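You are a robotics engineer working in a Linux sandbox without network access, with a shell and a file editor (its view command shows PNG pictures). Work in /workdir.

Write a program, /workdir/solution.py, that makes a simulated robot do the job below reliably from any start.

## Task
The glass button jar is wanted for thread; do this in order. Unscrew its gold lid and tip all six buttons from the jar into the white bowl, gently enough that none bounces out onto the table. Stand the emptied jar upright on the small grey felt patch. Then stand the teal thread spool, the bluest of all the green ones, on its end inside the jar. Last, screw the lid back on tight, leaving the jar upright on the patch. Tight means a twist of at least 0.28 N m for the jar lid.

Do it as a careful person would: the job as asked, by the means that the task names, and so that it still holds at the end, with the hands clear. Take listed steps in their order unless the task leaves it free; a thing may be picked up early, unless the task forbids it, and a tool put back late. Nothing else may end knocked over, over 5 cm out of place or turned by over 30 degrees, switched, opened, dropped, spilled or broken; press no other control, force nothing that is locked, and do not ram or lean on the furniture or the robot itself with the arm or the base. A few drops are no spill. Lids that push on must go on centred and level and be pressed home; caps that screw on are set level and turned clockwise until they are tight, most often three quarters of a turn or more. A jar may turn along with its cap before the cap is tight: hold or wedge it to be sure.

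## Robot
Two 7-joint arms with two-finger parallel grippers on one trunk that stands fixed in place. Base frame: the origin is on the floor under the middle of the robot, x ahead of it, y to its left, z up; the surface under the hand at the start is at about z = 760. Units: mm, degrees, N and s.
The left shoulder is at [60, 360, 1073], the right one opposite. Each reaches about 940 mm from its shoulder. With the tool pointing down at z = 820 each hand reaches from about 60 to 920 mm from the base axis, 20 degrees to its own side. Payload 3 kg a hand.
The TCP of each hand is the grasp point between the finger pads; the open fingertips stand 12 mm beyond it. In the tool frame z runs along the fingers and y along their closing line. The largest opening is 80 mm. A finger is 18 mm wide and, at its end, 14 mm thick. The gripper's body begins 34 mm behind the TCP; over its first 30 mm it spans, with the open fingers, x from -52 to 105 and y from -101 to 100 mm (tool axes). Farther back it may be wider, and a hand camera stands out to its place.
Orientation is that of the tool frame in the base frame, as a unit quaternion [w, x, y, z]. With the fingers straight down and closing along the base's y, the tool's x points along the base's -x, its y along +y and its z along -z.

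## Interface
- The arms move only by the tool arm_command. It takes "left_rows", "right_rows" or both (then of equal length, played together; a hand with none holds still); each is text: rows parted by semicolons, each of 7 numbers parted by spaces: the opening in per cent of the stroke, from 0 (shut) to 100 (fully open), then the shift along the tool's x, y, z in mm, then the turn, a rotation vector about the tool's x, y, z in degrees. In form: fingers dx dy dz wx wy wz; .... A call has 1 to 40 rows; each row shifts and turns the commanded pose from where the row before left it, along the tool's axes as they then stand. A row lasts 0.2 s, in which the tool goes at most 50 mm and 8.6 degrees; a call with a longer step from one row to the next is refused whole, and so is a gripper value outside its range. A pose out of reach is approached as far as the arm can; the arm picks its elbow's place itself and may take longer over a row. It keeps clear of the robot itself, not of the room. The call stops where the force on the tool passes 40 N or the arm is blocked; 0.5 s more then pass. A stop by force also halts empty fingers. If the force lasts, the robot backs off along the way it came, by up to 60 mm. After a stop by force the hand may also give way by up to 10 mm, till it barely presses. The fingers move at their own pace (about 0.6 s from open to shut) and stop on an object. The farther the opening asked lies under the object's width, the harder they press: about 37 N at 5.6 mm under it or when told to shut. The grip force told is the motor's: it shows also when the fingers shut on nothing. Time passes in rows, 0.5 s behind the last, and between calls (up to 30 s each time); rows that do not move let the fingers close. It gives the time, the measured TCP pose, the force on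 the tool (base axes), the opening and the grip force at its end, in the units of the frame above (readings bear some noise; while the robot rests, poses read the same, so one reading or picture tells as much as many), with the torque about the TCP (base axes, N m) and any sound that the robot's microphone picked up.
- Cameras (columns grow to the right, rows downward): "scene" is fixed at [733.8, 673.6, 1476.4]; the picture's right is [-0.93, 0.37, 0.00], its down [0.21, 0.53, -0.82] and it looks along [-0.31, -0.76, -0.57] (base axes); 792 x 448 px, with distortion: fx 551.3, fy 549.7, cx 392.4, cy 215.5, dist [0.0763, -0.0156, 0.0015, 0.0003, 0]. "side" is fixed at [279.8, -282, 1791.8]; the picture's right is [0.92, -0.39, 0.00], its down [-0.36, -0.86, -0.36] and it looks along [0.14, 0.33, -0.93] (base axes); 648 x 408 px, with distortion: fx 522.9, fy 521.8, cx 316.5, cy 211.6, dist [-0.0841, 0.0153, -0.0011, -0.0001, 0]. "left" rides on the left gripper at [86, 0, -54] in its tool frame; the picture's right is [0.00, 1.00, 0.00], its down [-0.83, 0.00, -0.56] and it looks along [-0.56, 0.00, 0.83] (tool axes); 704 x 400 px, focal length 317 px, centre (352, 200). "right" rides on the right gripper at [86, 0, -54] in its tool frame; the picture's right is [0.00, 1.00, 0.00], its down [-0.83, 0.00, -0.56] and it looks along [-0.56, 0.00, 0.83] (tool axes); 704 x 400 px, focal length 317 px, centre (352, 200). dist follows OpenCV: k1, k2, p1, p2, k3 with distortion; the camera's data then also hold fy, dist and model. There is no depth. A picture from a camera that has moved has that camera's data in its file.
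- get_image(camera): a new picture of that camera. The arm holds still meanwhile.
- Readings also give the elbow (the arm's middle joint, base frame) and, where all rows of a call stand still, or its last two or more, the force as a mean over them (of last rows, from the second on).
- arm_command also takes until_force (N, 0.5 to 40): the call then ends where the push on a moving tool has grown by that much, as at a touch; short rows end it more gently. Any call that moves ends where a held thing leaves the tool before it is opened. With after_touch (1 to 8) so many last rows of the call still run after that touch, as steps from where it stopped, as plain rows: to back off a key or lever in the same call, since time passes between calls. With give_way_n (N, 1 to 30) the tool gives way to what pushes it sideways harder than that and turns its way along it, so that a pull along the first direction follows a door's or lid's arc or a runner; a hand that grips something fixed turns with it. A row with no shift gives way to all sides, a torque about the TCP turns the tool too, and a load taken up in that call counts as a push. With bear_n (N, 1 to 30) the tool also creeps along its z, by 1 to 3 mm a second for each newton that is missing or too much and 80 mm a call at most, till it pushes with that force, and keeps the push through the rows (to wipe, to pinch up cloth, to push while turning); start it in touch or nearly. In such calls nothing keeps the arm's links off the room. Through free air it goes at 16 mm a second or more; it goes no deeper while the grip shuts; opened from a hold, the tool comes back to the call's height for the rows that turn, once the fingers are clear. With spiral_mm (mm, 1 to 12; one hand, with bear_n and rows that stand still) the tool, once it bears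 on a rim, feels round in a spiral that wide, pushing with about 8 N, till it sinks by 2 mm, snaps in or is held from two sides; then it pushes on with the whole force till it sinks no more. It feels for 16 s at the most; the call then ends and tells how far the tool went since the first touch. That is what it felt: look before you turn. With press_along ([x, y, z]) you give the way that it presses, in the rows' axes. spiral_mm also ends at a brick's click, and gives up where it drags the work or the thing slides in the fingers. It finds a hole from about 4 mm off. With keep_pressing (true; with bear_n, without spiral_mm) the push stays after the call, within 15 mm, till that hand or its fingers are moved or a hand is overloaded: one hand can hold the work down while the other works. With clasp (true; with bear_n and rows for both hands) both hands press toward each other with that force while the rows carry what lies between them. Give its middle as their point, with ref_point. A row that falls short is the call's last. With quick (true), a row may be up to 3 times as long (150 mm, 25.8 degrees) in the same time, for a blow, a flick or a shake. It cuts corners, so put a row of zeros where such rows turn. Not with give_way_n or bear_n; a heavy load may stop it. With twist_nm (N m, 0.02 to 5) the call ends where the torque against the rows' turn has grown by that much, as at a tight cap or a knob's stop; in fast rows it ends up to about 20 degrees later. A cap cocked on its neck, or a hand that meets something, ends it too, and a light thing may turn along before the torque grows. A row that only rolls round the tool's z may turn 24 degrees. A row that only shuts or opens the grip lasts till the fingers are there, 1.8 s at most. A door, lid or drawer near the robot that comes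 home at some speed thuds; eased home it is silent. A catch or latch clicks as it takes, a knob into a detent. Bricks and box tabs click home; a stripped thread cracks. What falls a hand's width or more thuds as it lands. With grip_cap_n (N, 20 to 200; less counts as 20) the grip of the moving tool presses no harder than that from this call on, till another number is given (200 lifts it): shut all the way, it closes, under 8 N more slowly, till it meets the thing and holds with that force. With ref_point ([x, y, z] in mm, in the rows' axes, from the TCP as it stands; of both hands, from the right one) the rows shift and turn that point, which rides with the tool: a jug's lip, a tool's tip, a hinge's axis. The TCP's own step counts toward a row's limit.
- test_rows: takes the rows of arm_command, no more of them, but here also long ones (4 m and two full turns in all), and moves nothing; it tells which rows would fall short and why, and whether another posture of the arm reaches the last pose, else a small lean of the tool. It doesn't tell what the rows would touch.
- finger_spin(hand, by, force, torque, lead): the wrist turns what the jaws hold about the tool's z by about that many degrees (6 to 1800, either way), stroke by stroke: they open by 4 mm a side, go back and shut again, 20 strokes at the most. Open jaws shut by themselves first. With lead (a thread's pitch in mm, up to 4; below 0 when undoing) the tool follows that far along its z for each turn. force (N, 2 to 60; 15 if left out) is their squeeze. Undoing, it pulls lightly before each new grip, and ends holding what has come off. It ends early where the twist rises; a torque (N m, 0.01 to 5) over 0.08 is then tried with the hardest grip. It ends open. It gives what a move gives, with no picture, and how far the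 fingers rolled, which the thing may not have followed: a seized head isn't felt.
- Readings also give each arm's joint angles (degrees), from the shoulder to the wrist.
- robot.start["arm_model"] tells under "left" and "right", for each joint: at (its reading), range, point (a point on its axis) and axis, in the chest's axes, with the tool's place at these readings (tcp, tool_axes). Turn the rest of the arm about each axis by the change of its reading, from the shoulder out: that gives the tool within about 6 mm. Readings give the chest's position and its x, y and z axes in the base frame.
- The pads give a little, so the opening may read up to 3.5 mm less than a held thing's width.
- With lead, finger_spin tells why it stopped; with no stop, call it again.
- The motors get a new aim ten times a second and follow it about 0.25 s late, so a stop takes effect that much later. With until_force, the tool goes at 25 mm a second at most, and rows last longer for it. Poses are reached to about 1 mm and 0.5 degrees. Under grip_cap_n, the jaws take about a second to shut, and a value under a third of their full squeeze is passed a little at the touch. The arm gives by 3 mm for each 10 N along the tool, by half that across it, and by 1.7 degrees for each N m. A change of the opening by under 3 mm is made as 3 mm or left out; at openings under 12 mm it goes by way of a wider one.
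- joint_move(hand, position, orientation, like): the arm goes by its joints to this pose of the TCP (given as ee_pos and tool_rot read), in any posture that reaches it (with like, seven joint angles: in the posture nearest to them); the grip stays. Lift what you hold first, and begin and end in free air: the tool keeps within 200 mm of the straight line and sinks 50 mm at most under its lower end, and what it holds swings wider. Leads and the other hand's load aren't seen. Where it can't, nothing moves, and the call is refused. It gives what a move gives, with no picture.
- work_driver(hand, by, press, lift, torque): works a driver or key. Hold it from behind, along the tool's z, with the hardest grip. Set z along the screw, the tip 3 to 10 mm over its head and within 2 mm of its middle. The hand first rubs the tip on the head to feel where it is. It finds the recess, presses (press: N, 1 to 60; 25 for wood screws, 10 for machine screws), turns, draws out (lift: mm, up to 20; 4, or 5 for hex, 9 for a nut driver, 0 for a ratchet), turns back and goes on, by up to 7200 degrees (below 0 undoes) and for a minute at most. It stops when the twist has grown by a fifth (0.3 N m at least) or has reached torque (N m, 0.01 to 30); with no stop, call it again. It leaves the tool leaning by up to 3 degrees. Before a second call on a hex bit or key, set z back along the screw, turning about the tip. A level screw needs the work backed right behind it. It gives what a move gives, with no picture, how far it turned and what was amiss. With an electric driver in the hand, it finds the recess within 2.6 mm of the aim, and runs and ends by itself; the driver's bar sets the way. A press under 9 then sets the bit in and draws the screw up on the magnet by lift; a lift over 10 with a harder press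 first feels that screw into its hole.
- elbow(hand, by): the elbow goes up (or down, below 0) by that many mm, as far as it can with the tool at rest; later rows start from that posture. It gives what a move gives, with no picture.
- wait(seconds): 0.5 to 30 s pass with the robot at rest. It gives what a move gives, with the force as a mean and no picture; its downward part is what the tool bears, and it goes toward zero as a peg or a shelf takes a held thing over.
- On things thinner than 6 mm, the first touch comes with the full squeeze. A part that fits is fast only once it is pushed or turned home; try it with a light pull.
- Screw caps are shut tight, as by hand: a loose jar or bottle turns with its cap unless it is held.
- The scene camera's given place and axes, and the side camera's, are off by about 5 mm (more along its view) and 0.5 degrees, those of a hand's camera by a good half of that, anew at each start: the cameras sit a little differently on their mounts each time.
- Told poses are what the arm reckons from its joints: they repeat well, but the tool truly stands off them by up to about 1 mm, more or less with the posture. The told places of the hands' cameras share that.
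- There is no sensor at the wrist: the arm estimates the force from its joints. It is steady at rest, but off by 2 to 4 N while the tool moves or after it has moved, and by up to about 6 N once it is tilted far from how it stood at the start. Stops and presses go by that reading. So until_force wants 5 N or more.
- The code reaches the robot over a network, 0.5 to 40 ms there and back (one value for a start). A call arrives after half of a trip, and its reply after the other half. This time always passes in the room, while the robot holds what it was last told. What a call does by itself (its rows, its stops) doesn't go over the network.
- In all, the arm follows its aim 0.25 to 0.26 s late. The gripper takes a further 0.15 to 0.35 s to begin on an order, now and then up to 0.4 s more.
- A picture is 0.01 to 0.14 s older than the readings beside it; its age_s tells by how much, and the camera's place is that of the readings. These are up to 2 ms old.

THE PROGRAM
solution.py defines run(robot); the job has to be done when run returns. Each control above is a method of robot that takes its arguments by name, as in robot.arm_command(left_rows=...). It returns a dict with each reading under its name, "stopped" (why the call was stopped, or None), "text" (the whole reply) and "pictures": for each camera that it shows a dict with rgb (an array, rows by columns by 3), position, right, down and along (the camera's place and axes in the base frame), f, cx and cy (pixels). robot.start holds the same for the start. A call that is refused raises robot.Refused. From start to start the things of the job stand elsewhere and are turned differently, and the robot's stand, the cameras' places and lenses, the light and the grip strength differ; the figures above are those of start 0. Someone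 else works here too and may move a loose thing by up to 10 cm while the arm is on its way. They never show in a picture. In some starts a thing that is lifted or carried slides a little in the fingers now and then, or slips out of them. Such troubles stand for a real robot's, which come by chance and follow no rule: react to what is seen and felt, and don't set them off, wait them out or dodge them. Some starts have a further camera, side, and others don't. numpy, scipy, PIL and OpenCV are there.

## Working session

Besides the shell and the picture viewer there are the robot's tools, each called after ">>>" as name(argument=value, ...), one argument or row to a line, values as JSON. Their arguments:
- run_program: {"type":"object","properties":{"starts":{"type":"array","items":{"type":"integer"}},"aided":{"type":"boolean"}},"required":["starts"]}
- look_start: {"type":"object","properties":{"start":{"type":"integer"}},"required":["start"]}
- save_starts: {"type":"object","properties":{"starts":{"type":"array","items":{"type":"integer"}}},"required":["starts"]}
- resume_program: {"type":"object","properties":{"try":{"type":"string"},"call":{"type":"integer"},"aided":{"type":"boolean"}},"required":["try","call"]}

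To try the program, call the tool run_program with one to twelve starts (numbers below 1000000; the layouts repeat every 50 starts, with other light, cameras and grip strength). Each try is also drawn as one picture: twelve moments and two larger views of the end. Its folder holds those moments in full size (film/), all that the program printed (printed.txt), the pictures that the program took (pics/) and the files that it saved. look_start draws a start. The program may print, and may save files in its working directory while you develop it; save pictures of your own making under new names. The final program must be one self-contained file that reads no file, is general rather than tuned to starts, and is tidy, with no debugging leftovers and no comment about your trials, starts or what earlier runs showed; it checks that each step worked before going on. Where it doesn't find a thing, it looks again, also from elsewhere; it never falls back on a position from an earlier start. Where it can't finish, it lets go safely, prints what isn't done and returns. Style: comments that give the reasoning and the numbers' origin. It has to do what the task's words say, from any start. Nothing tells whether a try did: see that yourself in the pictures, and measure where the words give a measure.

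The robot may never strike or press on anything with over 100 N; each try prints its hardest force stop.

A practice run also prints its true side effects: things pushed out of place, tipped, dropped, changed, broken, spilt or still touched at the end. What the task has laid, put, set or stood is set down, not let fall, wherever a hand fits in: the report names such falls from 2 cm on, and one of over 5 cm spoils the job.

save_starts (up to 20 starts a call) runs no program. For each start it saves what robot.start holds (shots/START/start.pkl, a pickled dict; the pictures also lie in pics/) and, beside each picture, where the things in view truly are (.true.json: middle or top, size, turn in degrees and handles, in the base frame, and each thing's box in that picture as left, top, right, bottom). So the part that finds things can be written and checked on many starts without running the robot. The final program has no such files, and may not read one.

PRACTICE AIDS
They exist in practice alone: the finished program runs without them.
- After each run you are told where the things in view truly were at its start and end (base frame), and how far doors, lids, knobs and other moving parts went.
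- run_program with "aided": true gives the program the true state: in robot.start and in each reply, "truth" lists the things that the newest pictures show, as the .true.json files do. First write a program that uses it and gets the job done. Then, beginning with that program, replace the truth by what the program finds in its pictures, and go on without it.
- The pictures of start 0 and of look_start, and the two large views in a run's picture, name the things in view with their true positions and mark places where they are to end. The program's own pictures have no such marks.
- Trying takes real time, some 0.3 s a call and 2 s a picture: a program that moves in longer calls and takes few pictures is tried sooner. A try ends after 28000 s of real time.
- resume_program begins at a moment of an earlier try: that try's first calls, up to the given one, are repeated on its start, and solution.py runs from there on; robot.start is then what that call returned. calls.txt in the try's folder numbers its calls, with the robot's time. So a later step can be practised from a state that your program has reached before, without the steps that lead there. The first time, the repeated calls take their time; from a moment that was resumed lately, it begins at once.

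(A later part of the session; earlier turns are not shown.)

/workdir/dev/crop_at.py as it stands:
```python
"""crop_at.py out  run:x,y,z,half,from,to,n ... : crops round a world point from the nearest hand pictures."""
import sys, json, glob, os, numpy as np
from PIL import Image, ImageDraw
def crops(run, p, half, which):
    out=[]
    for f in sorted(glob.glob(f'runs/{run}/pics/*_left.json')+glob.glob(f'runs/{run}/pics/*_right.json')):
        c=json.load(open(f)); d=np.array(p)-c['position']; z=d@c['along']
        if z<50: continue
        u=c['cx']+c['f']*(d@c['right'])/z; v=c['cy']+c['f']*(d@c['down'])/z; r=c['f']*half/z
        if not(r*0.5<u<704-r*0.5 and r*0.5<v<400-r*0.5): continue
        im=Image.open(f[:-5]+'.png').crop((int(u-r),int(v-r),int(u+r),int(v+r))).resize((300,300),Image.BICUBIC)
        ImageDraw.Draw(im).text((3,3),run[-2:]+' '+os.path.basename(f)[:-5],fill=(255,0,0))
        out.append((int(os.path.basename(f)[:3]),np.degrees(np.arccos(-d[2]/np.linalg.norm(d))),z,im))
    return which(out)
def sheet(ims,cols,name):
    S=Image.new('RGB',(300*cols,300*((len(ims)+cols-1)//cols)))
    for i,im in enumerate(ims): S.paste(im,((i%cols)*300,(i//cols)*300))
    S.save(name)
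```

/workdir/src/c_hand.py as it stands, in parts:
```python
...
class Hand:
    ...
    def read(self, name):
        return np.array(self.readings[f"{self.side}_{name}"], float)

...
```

View /tmp/bowls.png

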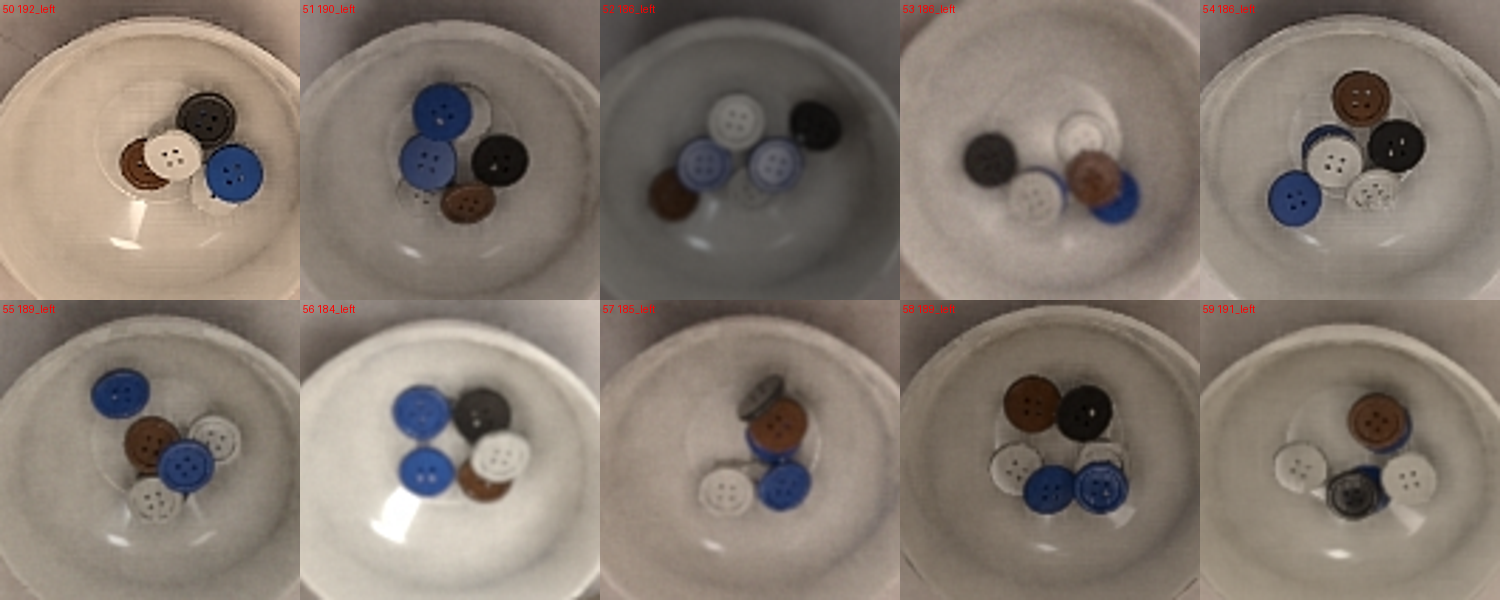

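View /tmp/jars.png

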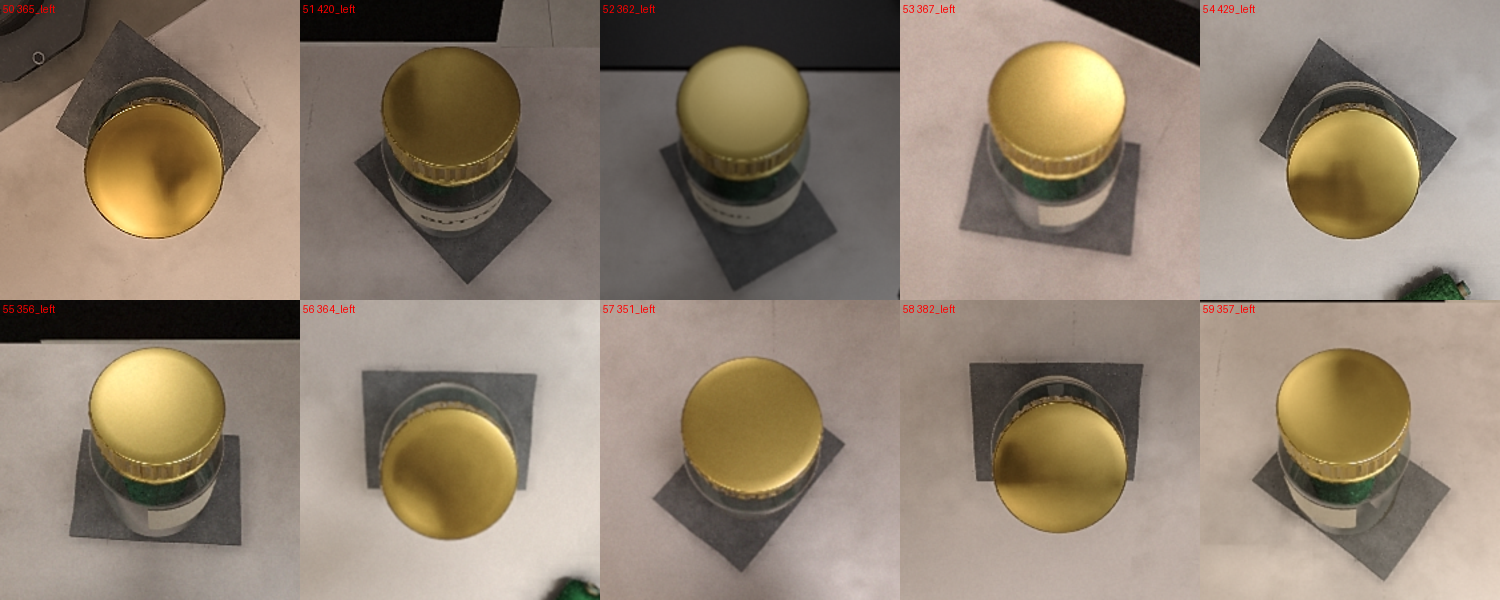

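```bash
cd /workdir && cat > /tmp/chk2.py <<'EOF'
exec(open('dev/crop_at.py').read())
def sel(o):
    return [x[3] for x in o if x[0]>135][:15]
ims=crops('105_start450',(615,-218,773),40,sel)
print(len(ims))
sheet(ims,5,'/tmp/b450.png')
EOF
python3 /tmp/chk2.py
```

```text
6
```

View /tmp/b450.png

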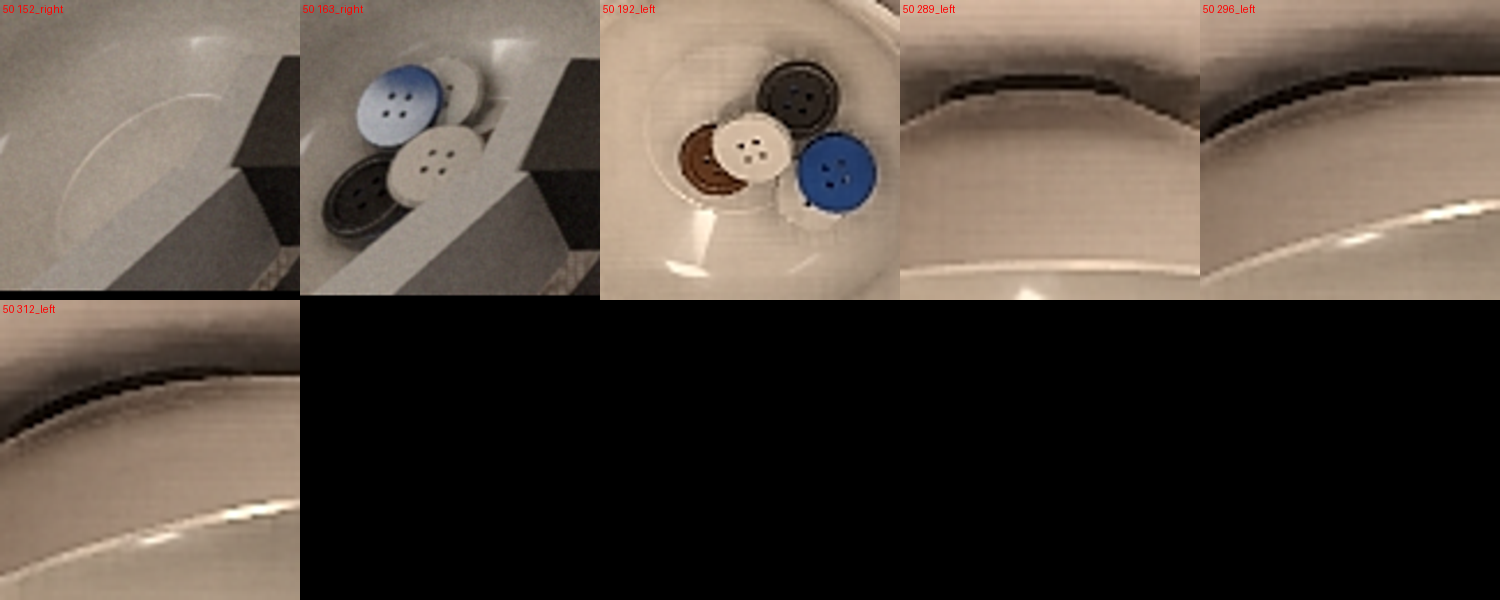

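```bash
cd /workdir && cat > /tmp/chk3.py <<'EOF'
exec(open('dev/crop_at.py').read())
ims=crops('105_start450',(615,-202,773),16,lambda o:[x[3] for x in o if x[0] in (163,192)])
ims+=crops('105_start450',(378,197,770),50,lambda o:[x[3] for x in o if 165<x[0]<230 and x[1]<25][:4])
ims=[Image.fromarray((255*(np.asarray(i.convert('RGB'))/255.)**0.7).astype('uint8')) for i in ims]
sheet(ims,3,'/tmp/b450.png')
EOF
python3 /tmp/chk3.py
```

```text
(no output)
```

View /tmp/b450.png

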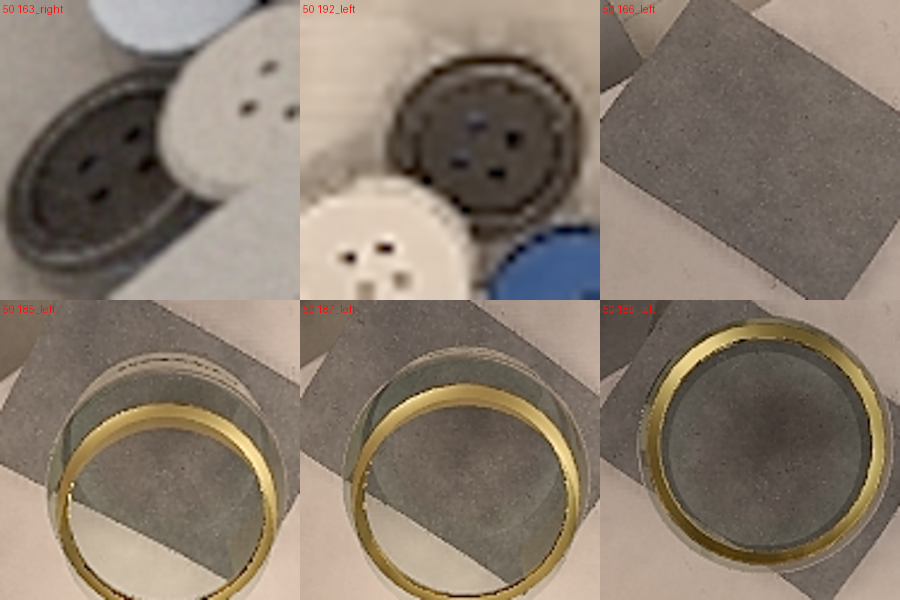

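View /workdir/runs/105_start450/film.png

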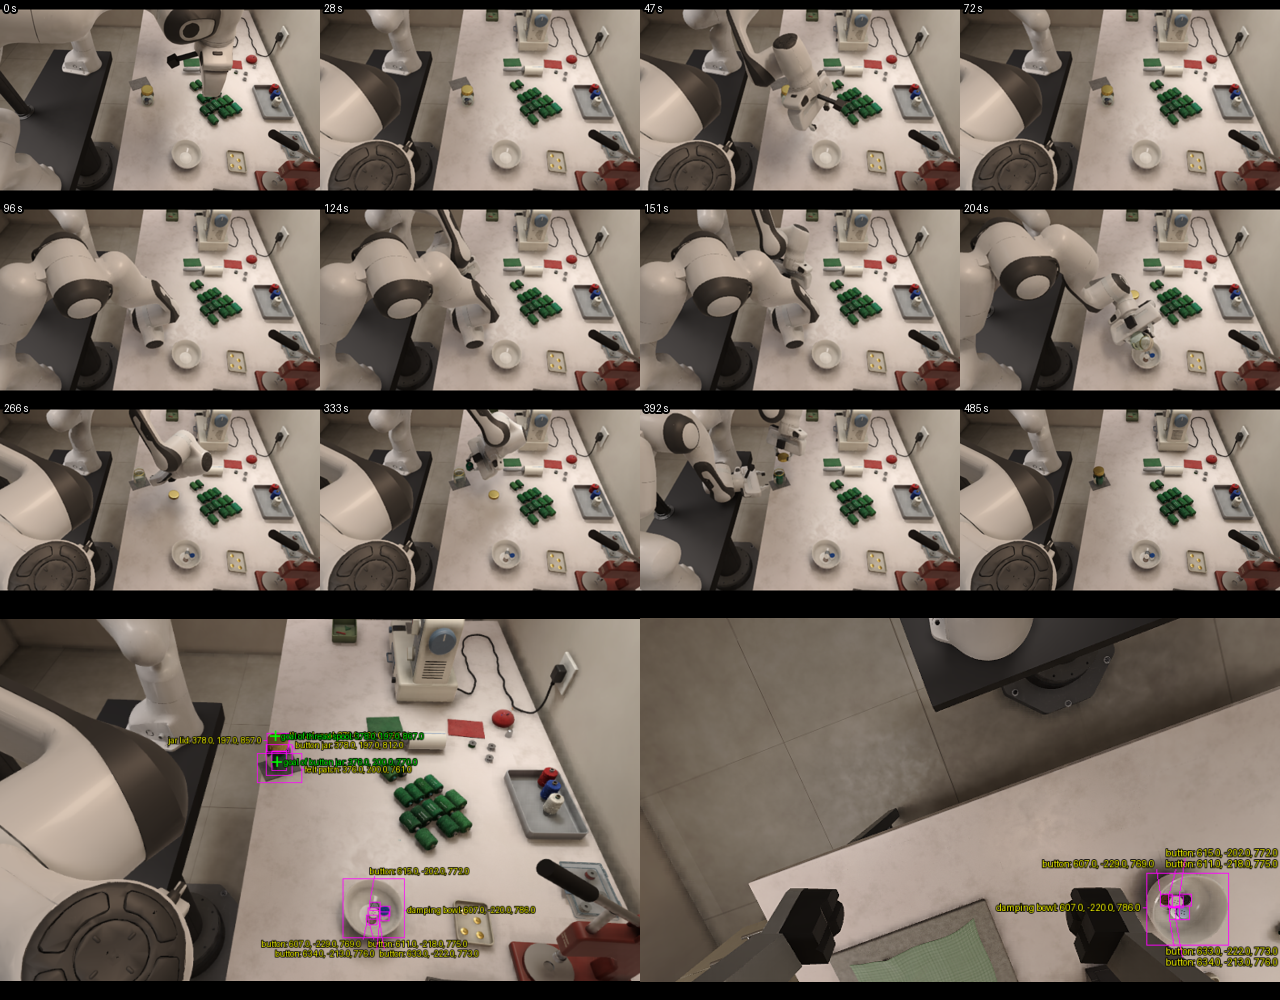

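```bash
cd /workdir; cat > /tmp/chk4.py <<'EOF'
exec(open('dev/crop_at.py').read())
J={450:(378,197),451:(337,448),452:(267,169),453:(354,312),454:(500,223),455:(341,271),456:(449,233),457:(447,342),458:(418,346),459:(379,396)}
ims=[]
for s in J:
    def sel(o):
        o=[x for x in o if x[0]>240 and x[1]<6]
        def green(im):
            a=np.asarray(im.convert('RGB')).astype(float)[80:220,80:220]
            return ((a[...,1]>a[...,0]*1.3)).mean()
        o=[x for x in o if green(x[3])>0.1]
        return [x[3] for x in o[-1:]]
    ims+=crops(f'105_start{s}',(*J[s],825),45,sel)
sheet(ims,5,'/tmp/sp.png')
EOF
python3 /tmp/chk4.py; sed -n 1,620p solution.py
```

```text
"""Empty the button jar into the bowl, stand it on the felt, put the teal spool in and close it.

The holder, as a rule the right hand, takes the jar from the side and pours. The worker, the other
hand, deals with the lid and the spool.
Things are found with the two hand cameras and looked at again just before they are touched.
Units are mm, degrees and N; a pose is a 4 x 4 matrix in the base frame.
"""
from collections import namedtuple
from functools import partial

import cv2
import numpy as np
from scipy import ndimage
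from scipy.optimize import least_squares
from scipy.spatial.distance import cdist
from scipy.spatial.transform import Rotation

# Sizes of the things, as measured on them. Heights on the jar count from its base.
TABLE = 760.0
JAR_R, JAR_H, JAR_FLOOR = 32.0, 98.0, 4.0
RING_R, RING_H = 25.4, 82.0          # centre line of the gold ring that stays on the neck
LID_R, LID_H, LID_TOP = 27.0, 15.0, 101.0
BOWL_R, BOWL_H = 60.0, 51.0
FELT_SIZE, FELT_H = (103.0, 73.0), 3.0
SPOOL_R, SPOOL_L, STUB = 17.5, 49.0, 3.5   # wound body, and the core that stands out at each end
X, Y, Z = np.eye(3)
RANDOM = np.random.default_rng(0)   # proposes detours, and rings to match


class Trouble(Exception):
    """A step did not work out; the caller may look again and repeat it."""


# ---------------------------------------------------------------- geometry

def unit(v):
    return v / np.linalg.norm(v, axis=-1, keepdims=True)


def turn(axis, degrees):
    return Rotation.from_rotvec(np.radians(degrees) * np.asarray(axis, float)).as_matrix()


def toward(heading):
    return turn(Z, heading) @ X


def heading_of(v):
    return np.degrees(np.arctan2(v[1], v[0]))


def angle_between(a, b):
    return np.degrees(np.arctan2(np.linalg.norm(np.cross(a, b)), a @ b))


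def swing(a, b):
    """The smallest rotation that takes direction a to direction b."""
    return Rotation.align_vectors([b], [a])[0].as_matrix()


def at_height(p, z):
    return np.array([p[0], p[1], z], float)


def apart(a, b):
    """Distance as seen from above."""
    return np.linalg.norm(np.asarray(a)[..., :2] - np.asarray(b)[..., :2], axis=-1)


def pose(p, R=None):
    T = np.eye(4)
    T[:3, 3] = p
    if R is not None:
        T[:3, :3] = R
    return T


def moved(T, shift):
    return pose(T[:3, 3] + shift, T[:3, :3])


def backed(T, distance):
    """A tool pose drawn back along its fingers."""
    return moved(T, -distance * T[:3, 2])


def spun(T, centre, degrees):
    """T turned about the vertical through centre."""
    return pose(centre, turn(Z, degrees)) @ pose(-np.asarray(centre)) @ T


def tool(heading, lean=0.0):
    """Tool orientation: fingers swung from straight down toward heading by lean.

    With a positive lean the hand's camera is on the lower side, with a negative one on top.
    """
    return turn(Z, heading) @ turn(Y, -lean) @ np.diag([-1.0, 1.0, -1.0])


def densify(poses, step, twist):
    """The poses with enough others between them that no step is over step mm or twist degrees."""
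    out = [poses[0]]
    for a, b in zip(poses, poses[1:]):
        shift = b[:3, 3] - a[:3, 3]
        spin = Rotation.from_matrix(a[:3, :3].T @ b[:3, :3]).as_rotvec(degrees=True)
        n = max(1, int(np.ceil(max(np.linalg.norm(shift) / step, np.linalg.norm(spin) / twist) - 1e-6)))
        parts = np.arange(1, n + 1)[:, None] / n
        turns = Rotation.from_rotvec(parts * spin, degrees=True).as_matrix()
        out += [pose(a[:3, 3] + s * shift, a[:3, :3] @ R) for s, R in zip(parts, turns)]
    return out


# ---------------------------------------------------------------- arm model

# Link offsets, from the joint points of robot.start["arm_model"].
UPPER_ARM = np.array([82.5, 0.0, 316.0])
FOREARM = np.array([-82.5, 0.0, 384.0])
WRIST = np.array([-88.0, 0.0, 207.0])

# Balls that cover the arm: link, centre in that link's frame, radius. Link 7 is the tool frame,
# with the gripper's body, the box on its back, the camera with its stalk, and the fingers.
BALLS = np.array(
    [(0, 0, 0, -260, 100), (0, 0, 0, -150, 70), (1, 0, -65, 0, 65), (2, 0, 65, 0, 65),
     (2, 0, 30, 100, 62), (2, 0, 0, 190, 60), (3, 30, 20, 270, 60), (3, 82, 50, 316, 60),
     (4, 0, -50, 0, 60), (4, -52, -20, 64, 60), (5, 0, 0, -230, 58), (5, 0, 40, -160, 50),
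     (5, 0, 75, -90, 42), (5, 0, 75, 0, 56), (6, 0, 0, 0, 52), (6, -88, 0, 0, 48),
     (6, -88, 0, -40, 48), (7, 0, 0, -135, 47), (7, 0, -70, -135, 27), (7, 0, 75, -115, 22)]
    + [(7, 0, y, z, 24) for y in (-80, -40, 0, 40, 80) for z in (-54, -90)]
    + [(7, -34, 0, -60, 22), (7, 93, 0, -68, 22), (7, 55, 0, -85, 12)]
    + [(7, 0, y, -8, 22) for y in (-47, 0, 47)], float)
LINK = BALLS[:, 0].astype(int)
BULK = np.flatnonzero(LINK > 1)[:-3]   # all that moves, but for the fingers
NO_LOAD = np.zeros((0, 4))


def about(axis, angles):
    """Rotations about one coordinate axis, for an array of angles in radians."""
    angles = np.asarray(angles, float)
    i, j = (axis + 1) % 3, (axis + 2) % 3
    R = np.zeros(angles.shape + (3, 3))
    R[..., axis, axis] = 1
    R[..., i, i] = R[..., j, j] = np.cos(angles)
    R[..., j, i] = np.sin(angles)
    R[..., i, j] = -R[..., j, i]
    return R


def wrap(angle, middle=0.0):
    return (angle - middle + np.pi) % (2 * np.pi) - np.pi + middle


class Arm:
    """Kinematics of one arm. Joint angles are radians, and may come in arrays of any shape."""

    def __init__(self, start, side):
        model = start["arm_model"][side]
        self.shoulder = np.add(model["point"][0], start["chest position"])
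        self.sense = np.sign(model["axis"][0][2])
        self.low, self.high = np.radians(model["range"]).T
        # With these link offsets the arm is at full stretch at 27 degrees of the elbow.
        self.low[3] = np.radians(25)

    def frames(self, q):
        R = np.broadcast_to(np.eye(3), q.shape[:-1] + (3, 3))
        origin = np.broadcast_to(self.shoulder, q.shape[:-1] + (3,))
        turns, origins = [R], [origin]
        for i, offset in enumerate((None, None, None, UPPER_ARM, FOREARM, None, WRIST)):
            if offset is not None:
                origin = origin + R @ offset
            R = R @ (about(1, q[..., i]) if i % 2 else about(2, self.sense * q[..., i]))
            turns.append(R)
            origins.append(origin)
        return np.stack(turns, -3), np.stack(origins, -2)

    def tcp(self, q):
        R, origin = self.frames(q)
        return pose(origin[7], R[7])

    def balls(self, q, load=NO_LOAD):
        """Centres and radii of the arm's balls, followed by those of a load (tool frame)."""
        R, origin = self.frames(q)
        table = np.vstack([BALLS[:, 1:], load])
        link = np.append(LINK, np.full(len(load), 7))
        centres = origin[..., link, :] + np.einsum("...nij,nj->...ni", R[..., link, :, :], table[:, :3])
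        return centres, table[:, 3]

    def room(self, q):
        """Degrees left to the nearest joint limit."""
        return np.degrees(np.minimum(q - self.low, self.high - q).min(-1))

    def postures(self, T, most=24):
        """Postures that reach T, in closed form for a sweep of the last joint."""
        q7 = np.arange(self.low[6], self.high[6], np.radians(3))
        R6 = T[:3, :3] @ about(2, -self.sense * q7)
        reach = T[:3, 3] - R6 @ WRIST - self.shoulder
        a, b = np.linalg.norm(UPPER_ARM), np.linalg.norm(FOREARM)
        cosine = ((reach ** 2).sum(1) - a * a - b * b) / (2 * a * b)
        q4 = (np.arccos(cosine.clip(-1, 1)) + np.arctan2(UPPER_ARM[0], UPPER_ARM[2])
              - np.arctan2(FOREARM[0], FOREARM[2]))
        # The shoulder-to-wrist vector in frames 4 and 6 fixes the two joints between them.
        v4 = about(1, -q4) @ UPPER_ARM + FOREARM
        v6 = np.einsum("nji,nj->ni", R6, reach)
        sine = -v6[:, 1] / v4[:, 0]
        real = (abs(cosine) < 1) & (abs(sine) < 1)
        q4, q7, R6, v4, v6, sine = (x[real] for x in (q4, q7, R6, v4, v6, sine))
        found = []
        for q5 in (np.arcsin(sine), np.pi - np.arcsin(sine)):
            q6 = wrap(np.arctan2(v4[:, 0] * np.cos(q5), v4[:, 2]) - np.arctan2(v6[:, 0], v6[:, 2]),
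                      (self.low[5] + self.high[5]) / 2)
            R3 = R6 @ about(1, -q6) @ about(2, -q5) @ about(1, -q4)
            for k in (1, -1):
                q1 = self.sense * np.arctan2(k * R3[:, 1, 2], k * R3[:, 0, 2])
                q2 = k * np.arccos(R3[:, 2, 2].clip(-1, 1))
                q3 = self.sense * np.arctan2(k * R3[:, 2, 1], -k * R3[:, 2, 0])
                found.append(np.stack([q1, q2, q3, q4, self.sense * wrap(q5), q6, q7], 1))
        q = np.concatenate(found)
        q = q[(self.room(q) > 3) & (abs(q[:, 2]) < np.radians(100))]   # elbow not folded under
        return q[::int(np.ceil(len(q) / most)) or 1]

    def track(self, q, paths):
        """Follow n tool paths from n postures with least joint motion, much as rows do.

        Gives the postures on the way and the worst miss of each path in mm.
        """
        lever = 300.0   # mm that count as much as one radian
        way, miss = [], np.zeros(len(q))
        for T in paths.swapaxes(0, 1):
            for _ in range(3):
                R, origin = self.frames(q)
                spin = np.cross(R[:, 7], T[:, :3, :3], axis=1).sum(2) / 2
                error = np.hstack([(T[:, :3, 3] - origin[:, 7]) / lever, spin])
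                axes = np.stack([R[:, i + 1, :, 1] if i % 2 else self.sense * R[:, i + 1, :, 2]
                                 for i in range(7)], 1)
                J = np.concatenate([np.cross(axes, origin[:, 7:] - origin[:, 1:]) / lever, axes], 2)
                step = J @ np.linalg.solve(J.swapaxes(1, 2) @ J + 1e-3 * np.eye(6), error[..., None])
                q = (q + step[..., 0].clip(-0.3, 0.3)).clip(self.low, self.high)
            miss = np.maximum(miss, lever * np.linalg.norm(error, axis=1))
            way.append(q)
        return np.stack(way, 1), miss


# ---------------------------------------------------------------- the room

GRID_ORIGIN = np.array([100.0, -700.0])   # the map covers what the arms can reach of the table
GRID_SHAPE, CELL = (190, 290), 5.0


def grid_points():
    cells = np.stack(np.indices(GRID_SHAPE), -1)
    return np.dstack([GRID_ORIGIN + CELL * cells, np.full(GRID_SHAPE, TABLE)])


def cell_of(p):
    return tuple(np.rint((p[:2] - GRID_ORIGIN) / CELL).astype(int).clip(0, np.array(GRID_SHAPE) - 1))


class World:
    """What the arms have to keep off: the job's things as upright cylinders, and the clutter."""

    def __init__(self):
        self.things = {}                     # name: (foot, radius, height)
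        self.bare = np.zeros(GRID_SHAPE)     # mm from each cell to the end of the bare table
        self.heights = np.zeros(GRID_SHAPE)  # height of the clutter on each cell
        self.field = None                    # mm from each voxel to the clutter

    def set_clutter(self, heights):
        self.heights = heights
        coarse = ndimage.maximum_filter(heights, 2)[::2, ::2]
        solid = coarse[..., None] > np.maximum(2 * CELL * np.arange(50), 8)
        self.field = ndimage.distance_transform_edt(~solid, 2 * CELL).astype(np.float32)

    def add_clutter(self, points):
        near = np.any([apart(grid_points(), p) < 40 for p in points], 0)
        self.set_clutter(np.maximum(self.heights, near * (points[:, 2].mean() - TABLE)))

    def clutter_gap(self, points):
        if self.field is None:
            return np.full(points.shape[:-1], np.inf)
        index = np.rint((points - at_height(GRID_ORIGIN, TABLE)) / (2 * CELL)).astype(int)
        inside = index.clip(0, np.array(self.field.shape) - 1)
        return self.field[tuple(np.moveaxis(inside, -1, 0))] + 2 * CELL * abs(index - inside).max(-1)

    def things_gap(self, points, skip):
        gap = np.full(points.shape[:-1], np.inf)
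        for name, (foot, radius, height) in self.things.items():
            if name not in skip:
                beside, above = apart(points, foot) - radius, points[..., 2] - foot[2] - height
                gap = np.minimum(gap, np.hypot(beside.clip(0), above.clip(0)))
        return gap


# ---------------------------------------------------------------- one hand

def closeness(gap, margin):
    """Cost of coming nearer than margin: 0 outside it and 1 at contact."""
    return (1 - gap / margin).clip(0, 2.5) ** 2


class Hand:
    """Plans and makes the moves of one arm, and takes its pictures."""

    def __init__(self, robot, side, readings, world):
        self.robot, self.side, self.readings, self.world = robot, side, readings, world
        self.arm = Arm(robot.start, side)
        self.other = None
        out = np.sign(self.arm.shoulder[1])   # out of the way is high up and outside the shoulder
        self.rest_pose = pose((300, 500 * out, 1150), tool(20 * out, -25))
        self.cargo = None          # name of what is held,
        self.width = 0.0           # its width between the fingers,
        self.held = np.eye(4)      # its pose in the tool frame
        self.load = NO_LOAD        # and the balls that cover it
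        self.grip = 100.0
        self.aim = self.pose   # rows count from the commanded pose, so it is tracked here
        self.mount = np.linalg.inv(self.pose) @ told_pose(robot.start["pictures"][side])
        self.correction = None   # the camera's true place in its told frame, once measured
        self.gains = None        # its white balance

    def read(self, name):
        return np.array(self.readings[f"{self.side}_{name}"], float)

    @property
    def pose(self):
        return pose(self.read("ee_pos"), Rotation.from_quat(np.roll(self.read("tool_rot"), -1)).as_matrix())

    @property
    def q(self):
        return np.radians(self.read("joint angles"))

    def holds(self, width):
        """Whether the shut fingers rest on something this wide; pads give by up to 3.5 mm."""
        return width - 5 < self.read("opening") < width + 2.5

    @property
    def loaded(self):
        """Whether the cargo is still between the fingers, if only by its neck or its edge."""
        return self.cargo is not None and self.read("opening") > self.width / 2

    # ---- planning

    def strain(self, way, skip=(), other_q=None, paired=False, load=None):
        """Cost of each of n sequences of postures; infinite where one collides or meets a limit.

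        With paired, the two grippers may come close: the caller has laid them out to fit.
        """
        centres, radii = self.arm.balls(way, self.load if load is None else load)
        link = np.append(LINK, np.full(len(radii) - len(LINK), 7))
        things, height = self.world.things_gap(centres, skip), centres[..., 2] - TABLE
        things[..., BULK] -= 6           # the corners of the gripper's body stand out of its balls
        height[..., len(LINK):] += 5     # a load may rest on the table
        gap = np.minimum(things, height)
        gap[..., link == 0] = np.inf
        others, other_radii = self.other.arm.balls(self.other.q if other_q is None else other_q,
                                                   self.other.load)
        between = (cdist(centres.reshape(-1, 3), others) - other_radii).reshape(gap.shape + (-1,))
        if paired:
            between[..., link == 7, np.argmax(LINK == 7):] = np.inf
        # joint_move refuses to bring the two forearms nearer than about 70 mm.
        forearms = between[..., (link > 2) & (link < 7), :][..., np.flatnonzero((LINK > 2) & (LINK < 7))].min((1, 2, 3))
        # It also strays from the planned line by up to 20 mm, and the other shoulder is just in reach.
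        shoulder = (between[..., np.flatnonzero(LINK <= 3)].min((1, 3)) - radii).min(1)
        # The robot keeps its arms clear of its own body; 20 mm more stay out of that rule's way.
        own = np.linalg.norm(centres[..., link >= 6, None, :] - centres[..., None, link <= 3, :], axis=-1)
        gap[..., link >= 6] = np.minimum(gap[..., link >= 6], (own - radii[link <= 3]).min(-1) - 20)
        gap = np.minimum(gap, between.min(-1) - 5).min(1) - radii
        # The clutter map overstates what is there, so it makes a way dear but not impossible. Only
        # the fingers and small loads, which the caller places with more care, come close to it cheaply.
        clutter = self.world.clutter_gap(centres).min(1) - radii
        bulky = np.append(BULK, np.arange(len(LINK), len(link)) if self.cargo == "jar" else BULK[:0])
        bulk = np.minimum(clutter, things.min(1) - radii - 4)[:, bulky]
        clutter = clutter[:, link > 1]
        room = self.arm.room(way).min(1)
        cost = (4 * closeness(room, 25) + (way[..., 2] ** 2).max(1) + 0.5 * closeness(gap, 40).sum(1)
                + 12 * closeness(forearms - 60, 45) + 12 * closeness(shoulder, 45)
                + 0.7 * closeness(clutter, 30).sum(1) + 5 * closeness(bulk, 12).max(1))
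        return np.where((room > 3) & (gap.min(1) > 0), cost, np.inf)

    def rank(self, paths, from_here=False, bias=None, **context):
        """The tool paths that the arm can follow, best first, as (cost, index, postures).

        Each starts in the posture that suits it best, or with from_here in the present one.
        """
        paths = [densify([self.pose] * from_here + list(path), 45, 12) for path in paths]
        length = max(map(len, paths), default=0)
        starts = [self.q[None] if from_here else self.arm.postures(path[0]) for path in paths]
        owner = np.repeat(np.arange(len(paths)), [len(s) for s in starts])
        if not len(owner):
            return []
        padded = np.array([path + path[-1:] * (length - len(path)) for path in paths])
        way, miss = self.arm.track(np.concatenate(starts), padded[owner])
        way, owner = way[miss < 8], owner[miss < 8]
        if not len(owner):
            return []
        judged = way[:, 1:] if from_here else way
        cost = np.concatenate([self.strain(part, **context)
                               for part in np.array_split(judged, 1 + judged[..., 0].size // 2000)])
        cost += 0.15 * abs(way[:, 0] - self.q).sum(1) + 0.1 * abs(np.diff(way, axis=1)).sum((1, 2))
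        if bias is not None:
            cost += np.array(bias)[owner]
        best = {}
        for i in np.argsort(cost):
            if np.isfinite(cost[i]):
                best.setdefault(owner[i], (cost[i], owner[i], way[i]))
        return list(best.values())

    def route(self, goal):
        """Postures that lead to goal in straight joint moves: directly, by one detour, or none."""
        def legs(vias, n):
            part = np.linspace(0, 1, n + 1)[1:, None]
            vias = vias[:, None]
            way = np.concatenate([self.q + part * (vias - self.q), vias + part * (goal - vias)], 1)
            return way[:, cramped * n // 3:]

        # An arm that stands too near a limit or a thing is let off for the first stretch.
        cramped = int(np.isinf(self.strain(self.q[None, None])[0]))
        middle = (self.q + goal) / 2
        n = int(np.degrees(abs(goal - self.q).max()) / 4) + 4
        ends = self.strain(np.array([[self.q, goal]]))[0]
        direct = self.strain(legs(middle[None], n))[0]
        if direct < min(ends, 10) + 1:
            return [goal]
        for spread in (0.35, 0.7, 1.1):
            vias = middle + spread * RANDOM.normal(size=(50, 7))
            vias[::2, 1] -= spread   # a shoulder drawn back lifts the whole arm
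            vias = vias.clip(self.arm.low + 0.15, self.arm.high - 0.15)
            cost = np.concatenate([self.strain(legs(part, n + 10)) for part in np.array_split(vias, 5)])
            cost += 0.15 * (abs(vias - self.q) + abs(goal - vias) - abs(goal - self.q)).sum(1)
            if cost.min() < direct:
                return [vias[cost.argmin()], goal]
            if np.isfinite(direct):
                return [goal]
        return []

    # ---- moving

    def note(self, reply):
        self.readings.update(reply)
        if "left the tool" in (reply["stopped"] or ""):   # only once the fingers rest does their opening tell
            self.readings.update(self.robot.wait(seconds=1))
        if reply["stopped"]:   # a stop makes the measured poses of both hands the commanded ones
            self.aim, self.other.aim = self.pose, self.other.pose
        return reply["stopped"]

    def try_travel(self, goal, T):
        """Go through free air to T in the posture goal, in hops short enough to keep to the route.

        Tells whether the arm got there.
        """
        hops = []
        for via in self.route(goal):
            last = hops[-1] if hops else self.q
            hops += list(np.linspace(last, via, int(np.degrees(abs(via - last).max()) / 50) + 2)[1:])
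        missed = True
        for q in hops:
            before = self.q, self.pose
            # After a hop that the robot refused, the next one cuts a corner that has to be checked.
            if missed and q is not hops[0] and np.isinf(self.strain(np.linspace(self.q, q, 20)[None, 1:])[0]):
                break
            try:
                stopped, missed = self.hop(q, T if q is hops[-1] else self.arm.tcp(q)), False
            except self.robot.Refused:
                stopped, missed = None, True
            if stopped:
                if "force" in stopped:   # something unseen is there: back off, and go round it from now on
                    self.world.add_clutter(self.arm.balls(self.q)[0][LINK >= 6])
                    self.hop(*before)
                raise Trouble(f"the {self.side} arm was stopped: {stopped}")
        # joint_move keeps the two hands farther apart than they need be; rows can go the last bit.
        if missed and abs(goal - self.q).max() < 1 and self.rank([[T]], from_here=True) and self.can_follow([T]):
            self.go(T, step=20)
            return True
        return not missed

    def hop(self, q, T):
        stopped = self.note(self.robot.joint_move(
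            hand=self.side, position=T[:3, 3].tolist(), like=np.degrees(q).tolist(),
            orientation=np.roll(Rotation.from_matrix(T[:3, :3]).as_quat(), 1).tolist()))
        self.aim = self.pose
        return stopped

    def reach(self, paths, **context):
        """Go to the start of the best of these tool paths, and tell which one it is."""
        for _, index, way in self.rank(paths, **context)[:6]:
            if self.try_travel(way[0], paths[index][0]):
                return index
        raise Trouble(f"the {self.side} arm cannot get there")

    def rows(self, poses):
        steps = [np.linalg.inv(a) @ b for a, b in zip(poses, poses[1:])]
        return "; ".join(" ".join(f"{x:.3f}" for x in (
            self.grip, *s[:3, 3], *Rotation.from_matrix(s[:3, :3]).as_rotvec(degrees=True))) for s in steps)

    def can_follow(self, path):
        """The robot's own verdict on a path; it picks the elbow's place, so it has the last word."""
        poses = densify([self.aim, *path], 60, 15)
        poses = [poses[i] for i in np.unique(np.linspace(0, len(poses) - 1, 41).round().astype(int))]
        return "fall short" not in self.robot.test_rows(**{f"{self.side}_rows": self.rows(poses)})["text"]

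    def follow(self, path, step=30.0, twist=7.0, **options):
        """Run rows from the commanded pose through the path. Gives the reason of a stop, if any."""
        poses = densify([self.aim, *path], step, twist)
        for first in range(0, len(poses) - 1, 40):
            part = poses[first:first + 41]
            reply = self.robot.arm_command(**{f"{self.side}_rows": self.rows(part)}, **options)
            self.aim = part[-1]
            if self.note(reply):
                return reply["stopped"]
            if "out of reach" in reply["text"]:
                self.aim = self.pose
                if np.linalg.norm(self.aim[:3, 3] - part[-1][:3, 3]) > 4:
                    raise Trouble(f"the {self.side} arm fell short")
        return None

    def go(self, *path, **options):
        """Rows in free air. They count from the measured pose, which cancels the arm's own error."""
        self.aim = self.pose
        stopped = self.follow(path, **options)
        if stopped:
            raise Trouble(f"the {self.side} hand was stopped: {stopped}")

    def shift(self, by, **options):
        self.go(moved(self.pose, by), **options)

    def feel(self, T, step=2.0, force=6.0):
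        """Go slowly to T and tell whether something was touched first.

        The force reading wanders by 2 to 4 N in motion, so a touch needs more than that.
        """
        self.aim = self.pose
        return bool(self.follow([T], step=step, until_force=force))

    def fingers(self, opening):
        """Open to so many mm, or shut with 0."""
        self.grip = 100 * opening / 80
        if opening:
            self.cargo, self.load = None, NO_LOAD
        self.follow([self.aim])

    def shut_on(self, width):
        """Shut the fingers on a thing this wide, in their smallest steps of 3 mm.

        At their own pace they would jolt it if it is off centre, enough to topple a spool in the jar.
        """
        openings = [*np.arange(self.read("opening") - 3.1, width - 3, -3.1), 0]
        rows = "; ".join(f"{100 * opening / 80:.2f} 0 0 0 0 0 0" for opening in openings)
        self.grip = 0.0
        self.note(self.robot.arm_command(**{f"{self.side}_rows": rows}))

    # ---- seeing

    def shoot(self):
        reply = self.robot.get_image(camera=self.side)
        self.readings.update({k: v for k, v in reply.items() if k != "pictures"})
        picture = reply["pictures"][self.side]
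        if self.gains is None:   # the first picture is one of the open table
            self.gains = table_tint(picture)
        shot = Shot(picture, np.eye(4) if self.correction is None else self.correction, self.gains)
        shot.hide_gripper(self.pose, self.read("opening"), 4 if self.correction is None else 2)
        return shot

    def hide_load(self, shot):
        if self.cargo:
            corners = np.vstack([self.load[:, :3] + self.load[:, 3:] * d for d in (X, Y, Z, -X, -Y, -Z)])
            shot.shown[shot.cover(corners @ self.pose[:3, :3].T + self.pose[:3, 3])] = 0

    def view(self, target, distance, heading, slant):
        """Tool pose from which the camera sees target, slant degrees off the vertical.

        The target lies 8 degrees above the picture's middle, away from the fingers.
        """
        sight = turn(Z, heading) @ turn(Y, -slant) @ -Z
        R = tool(heading, slant + 8 - angle_between(self.mount[:3, 2], Z))
        return pose(target - distance * sight - R @ self.mount[:3, 3], R)

    def look(self, target, distance, slants=(0, 15, -15, 30, -30), headings=range(0, 360, 30), avoid=()):
        """Take a picture of target from the handiest of these directions.

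        The other arm should not stand in the line of sight, nor the camera at a place in avoid.
        """
        views = [self.view(target, distance, h, s) for h in headings for s in slants]
        places = np.array([(T @ self.mount)[:3, 3] for T in views])
        others, radii = self.other.arm.balls(self.other.q, self.other.load)
        gaps = np.array([(cdist(np.linspace(p, target, 10), others) - radii).min() for p in places])
        repeats = sum(closeness(np.linalg.norm(places - p, axis=1), distance / 2) for p in avoid)
        self.reach([[T] for T in views], bias=8 * closeness(gaps, 70) + 8 * repeats)
        shot = self.shoot()
        shot.hide_gripper(self.other.pose, self.other.read("opening"), 4)
        self.other.hide_load(shot)
        return shot


# ---------------------------------------------------------------- pictures

def told_pose(picture):
    return pose(picture["position"], np.transpose([picture[k] for k in ("right", "down", "along")]))


def blur(image, sigma):
    return cv2.GaussianBlur(image, (0, 0), sigma)


def sample(image, uv):
    """Image values at pixel places; pixel (0, 0) has its middle at (0.5, 0.5)."""
    flat = (uv.reshape(-1, uv.shape[-2], 2) - 0.5).astype(np.float32)
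    values = cv2.remap(image, flat, None, cv2.INTER_LINEAR, borderMode=cv2.BORDER_REPLICATE)
    return values.reshape(uv.shape[:-1] + image.shape[2:])


def table_tint(picture):
    """Channel gains that make the table grey; it fills the brighter half of a view from above."""
    rgb = blur(picture["rgb"].astype(np.float32), 2).reshape(-1, 3)
    level = rgb.mean(1)
    colour = np.median(rgb[(level > np.median(level[rgb.max(1) < 245])) & (rgb.max(1) < 245)], 0)
    return (colour.mean() / colour).astype(np.float32)


class Shot:
    """One picture with its camera's place, white-balanced, and with hidden parts marked."""

    def __init__(self, picture, correction, gains):
        self.told = told_pose(picture)
```

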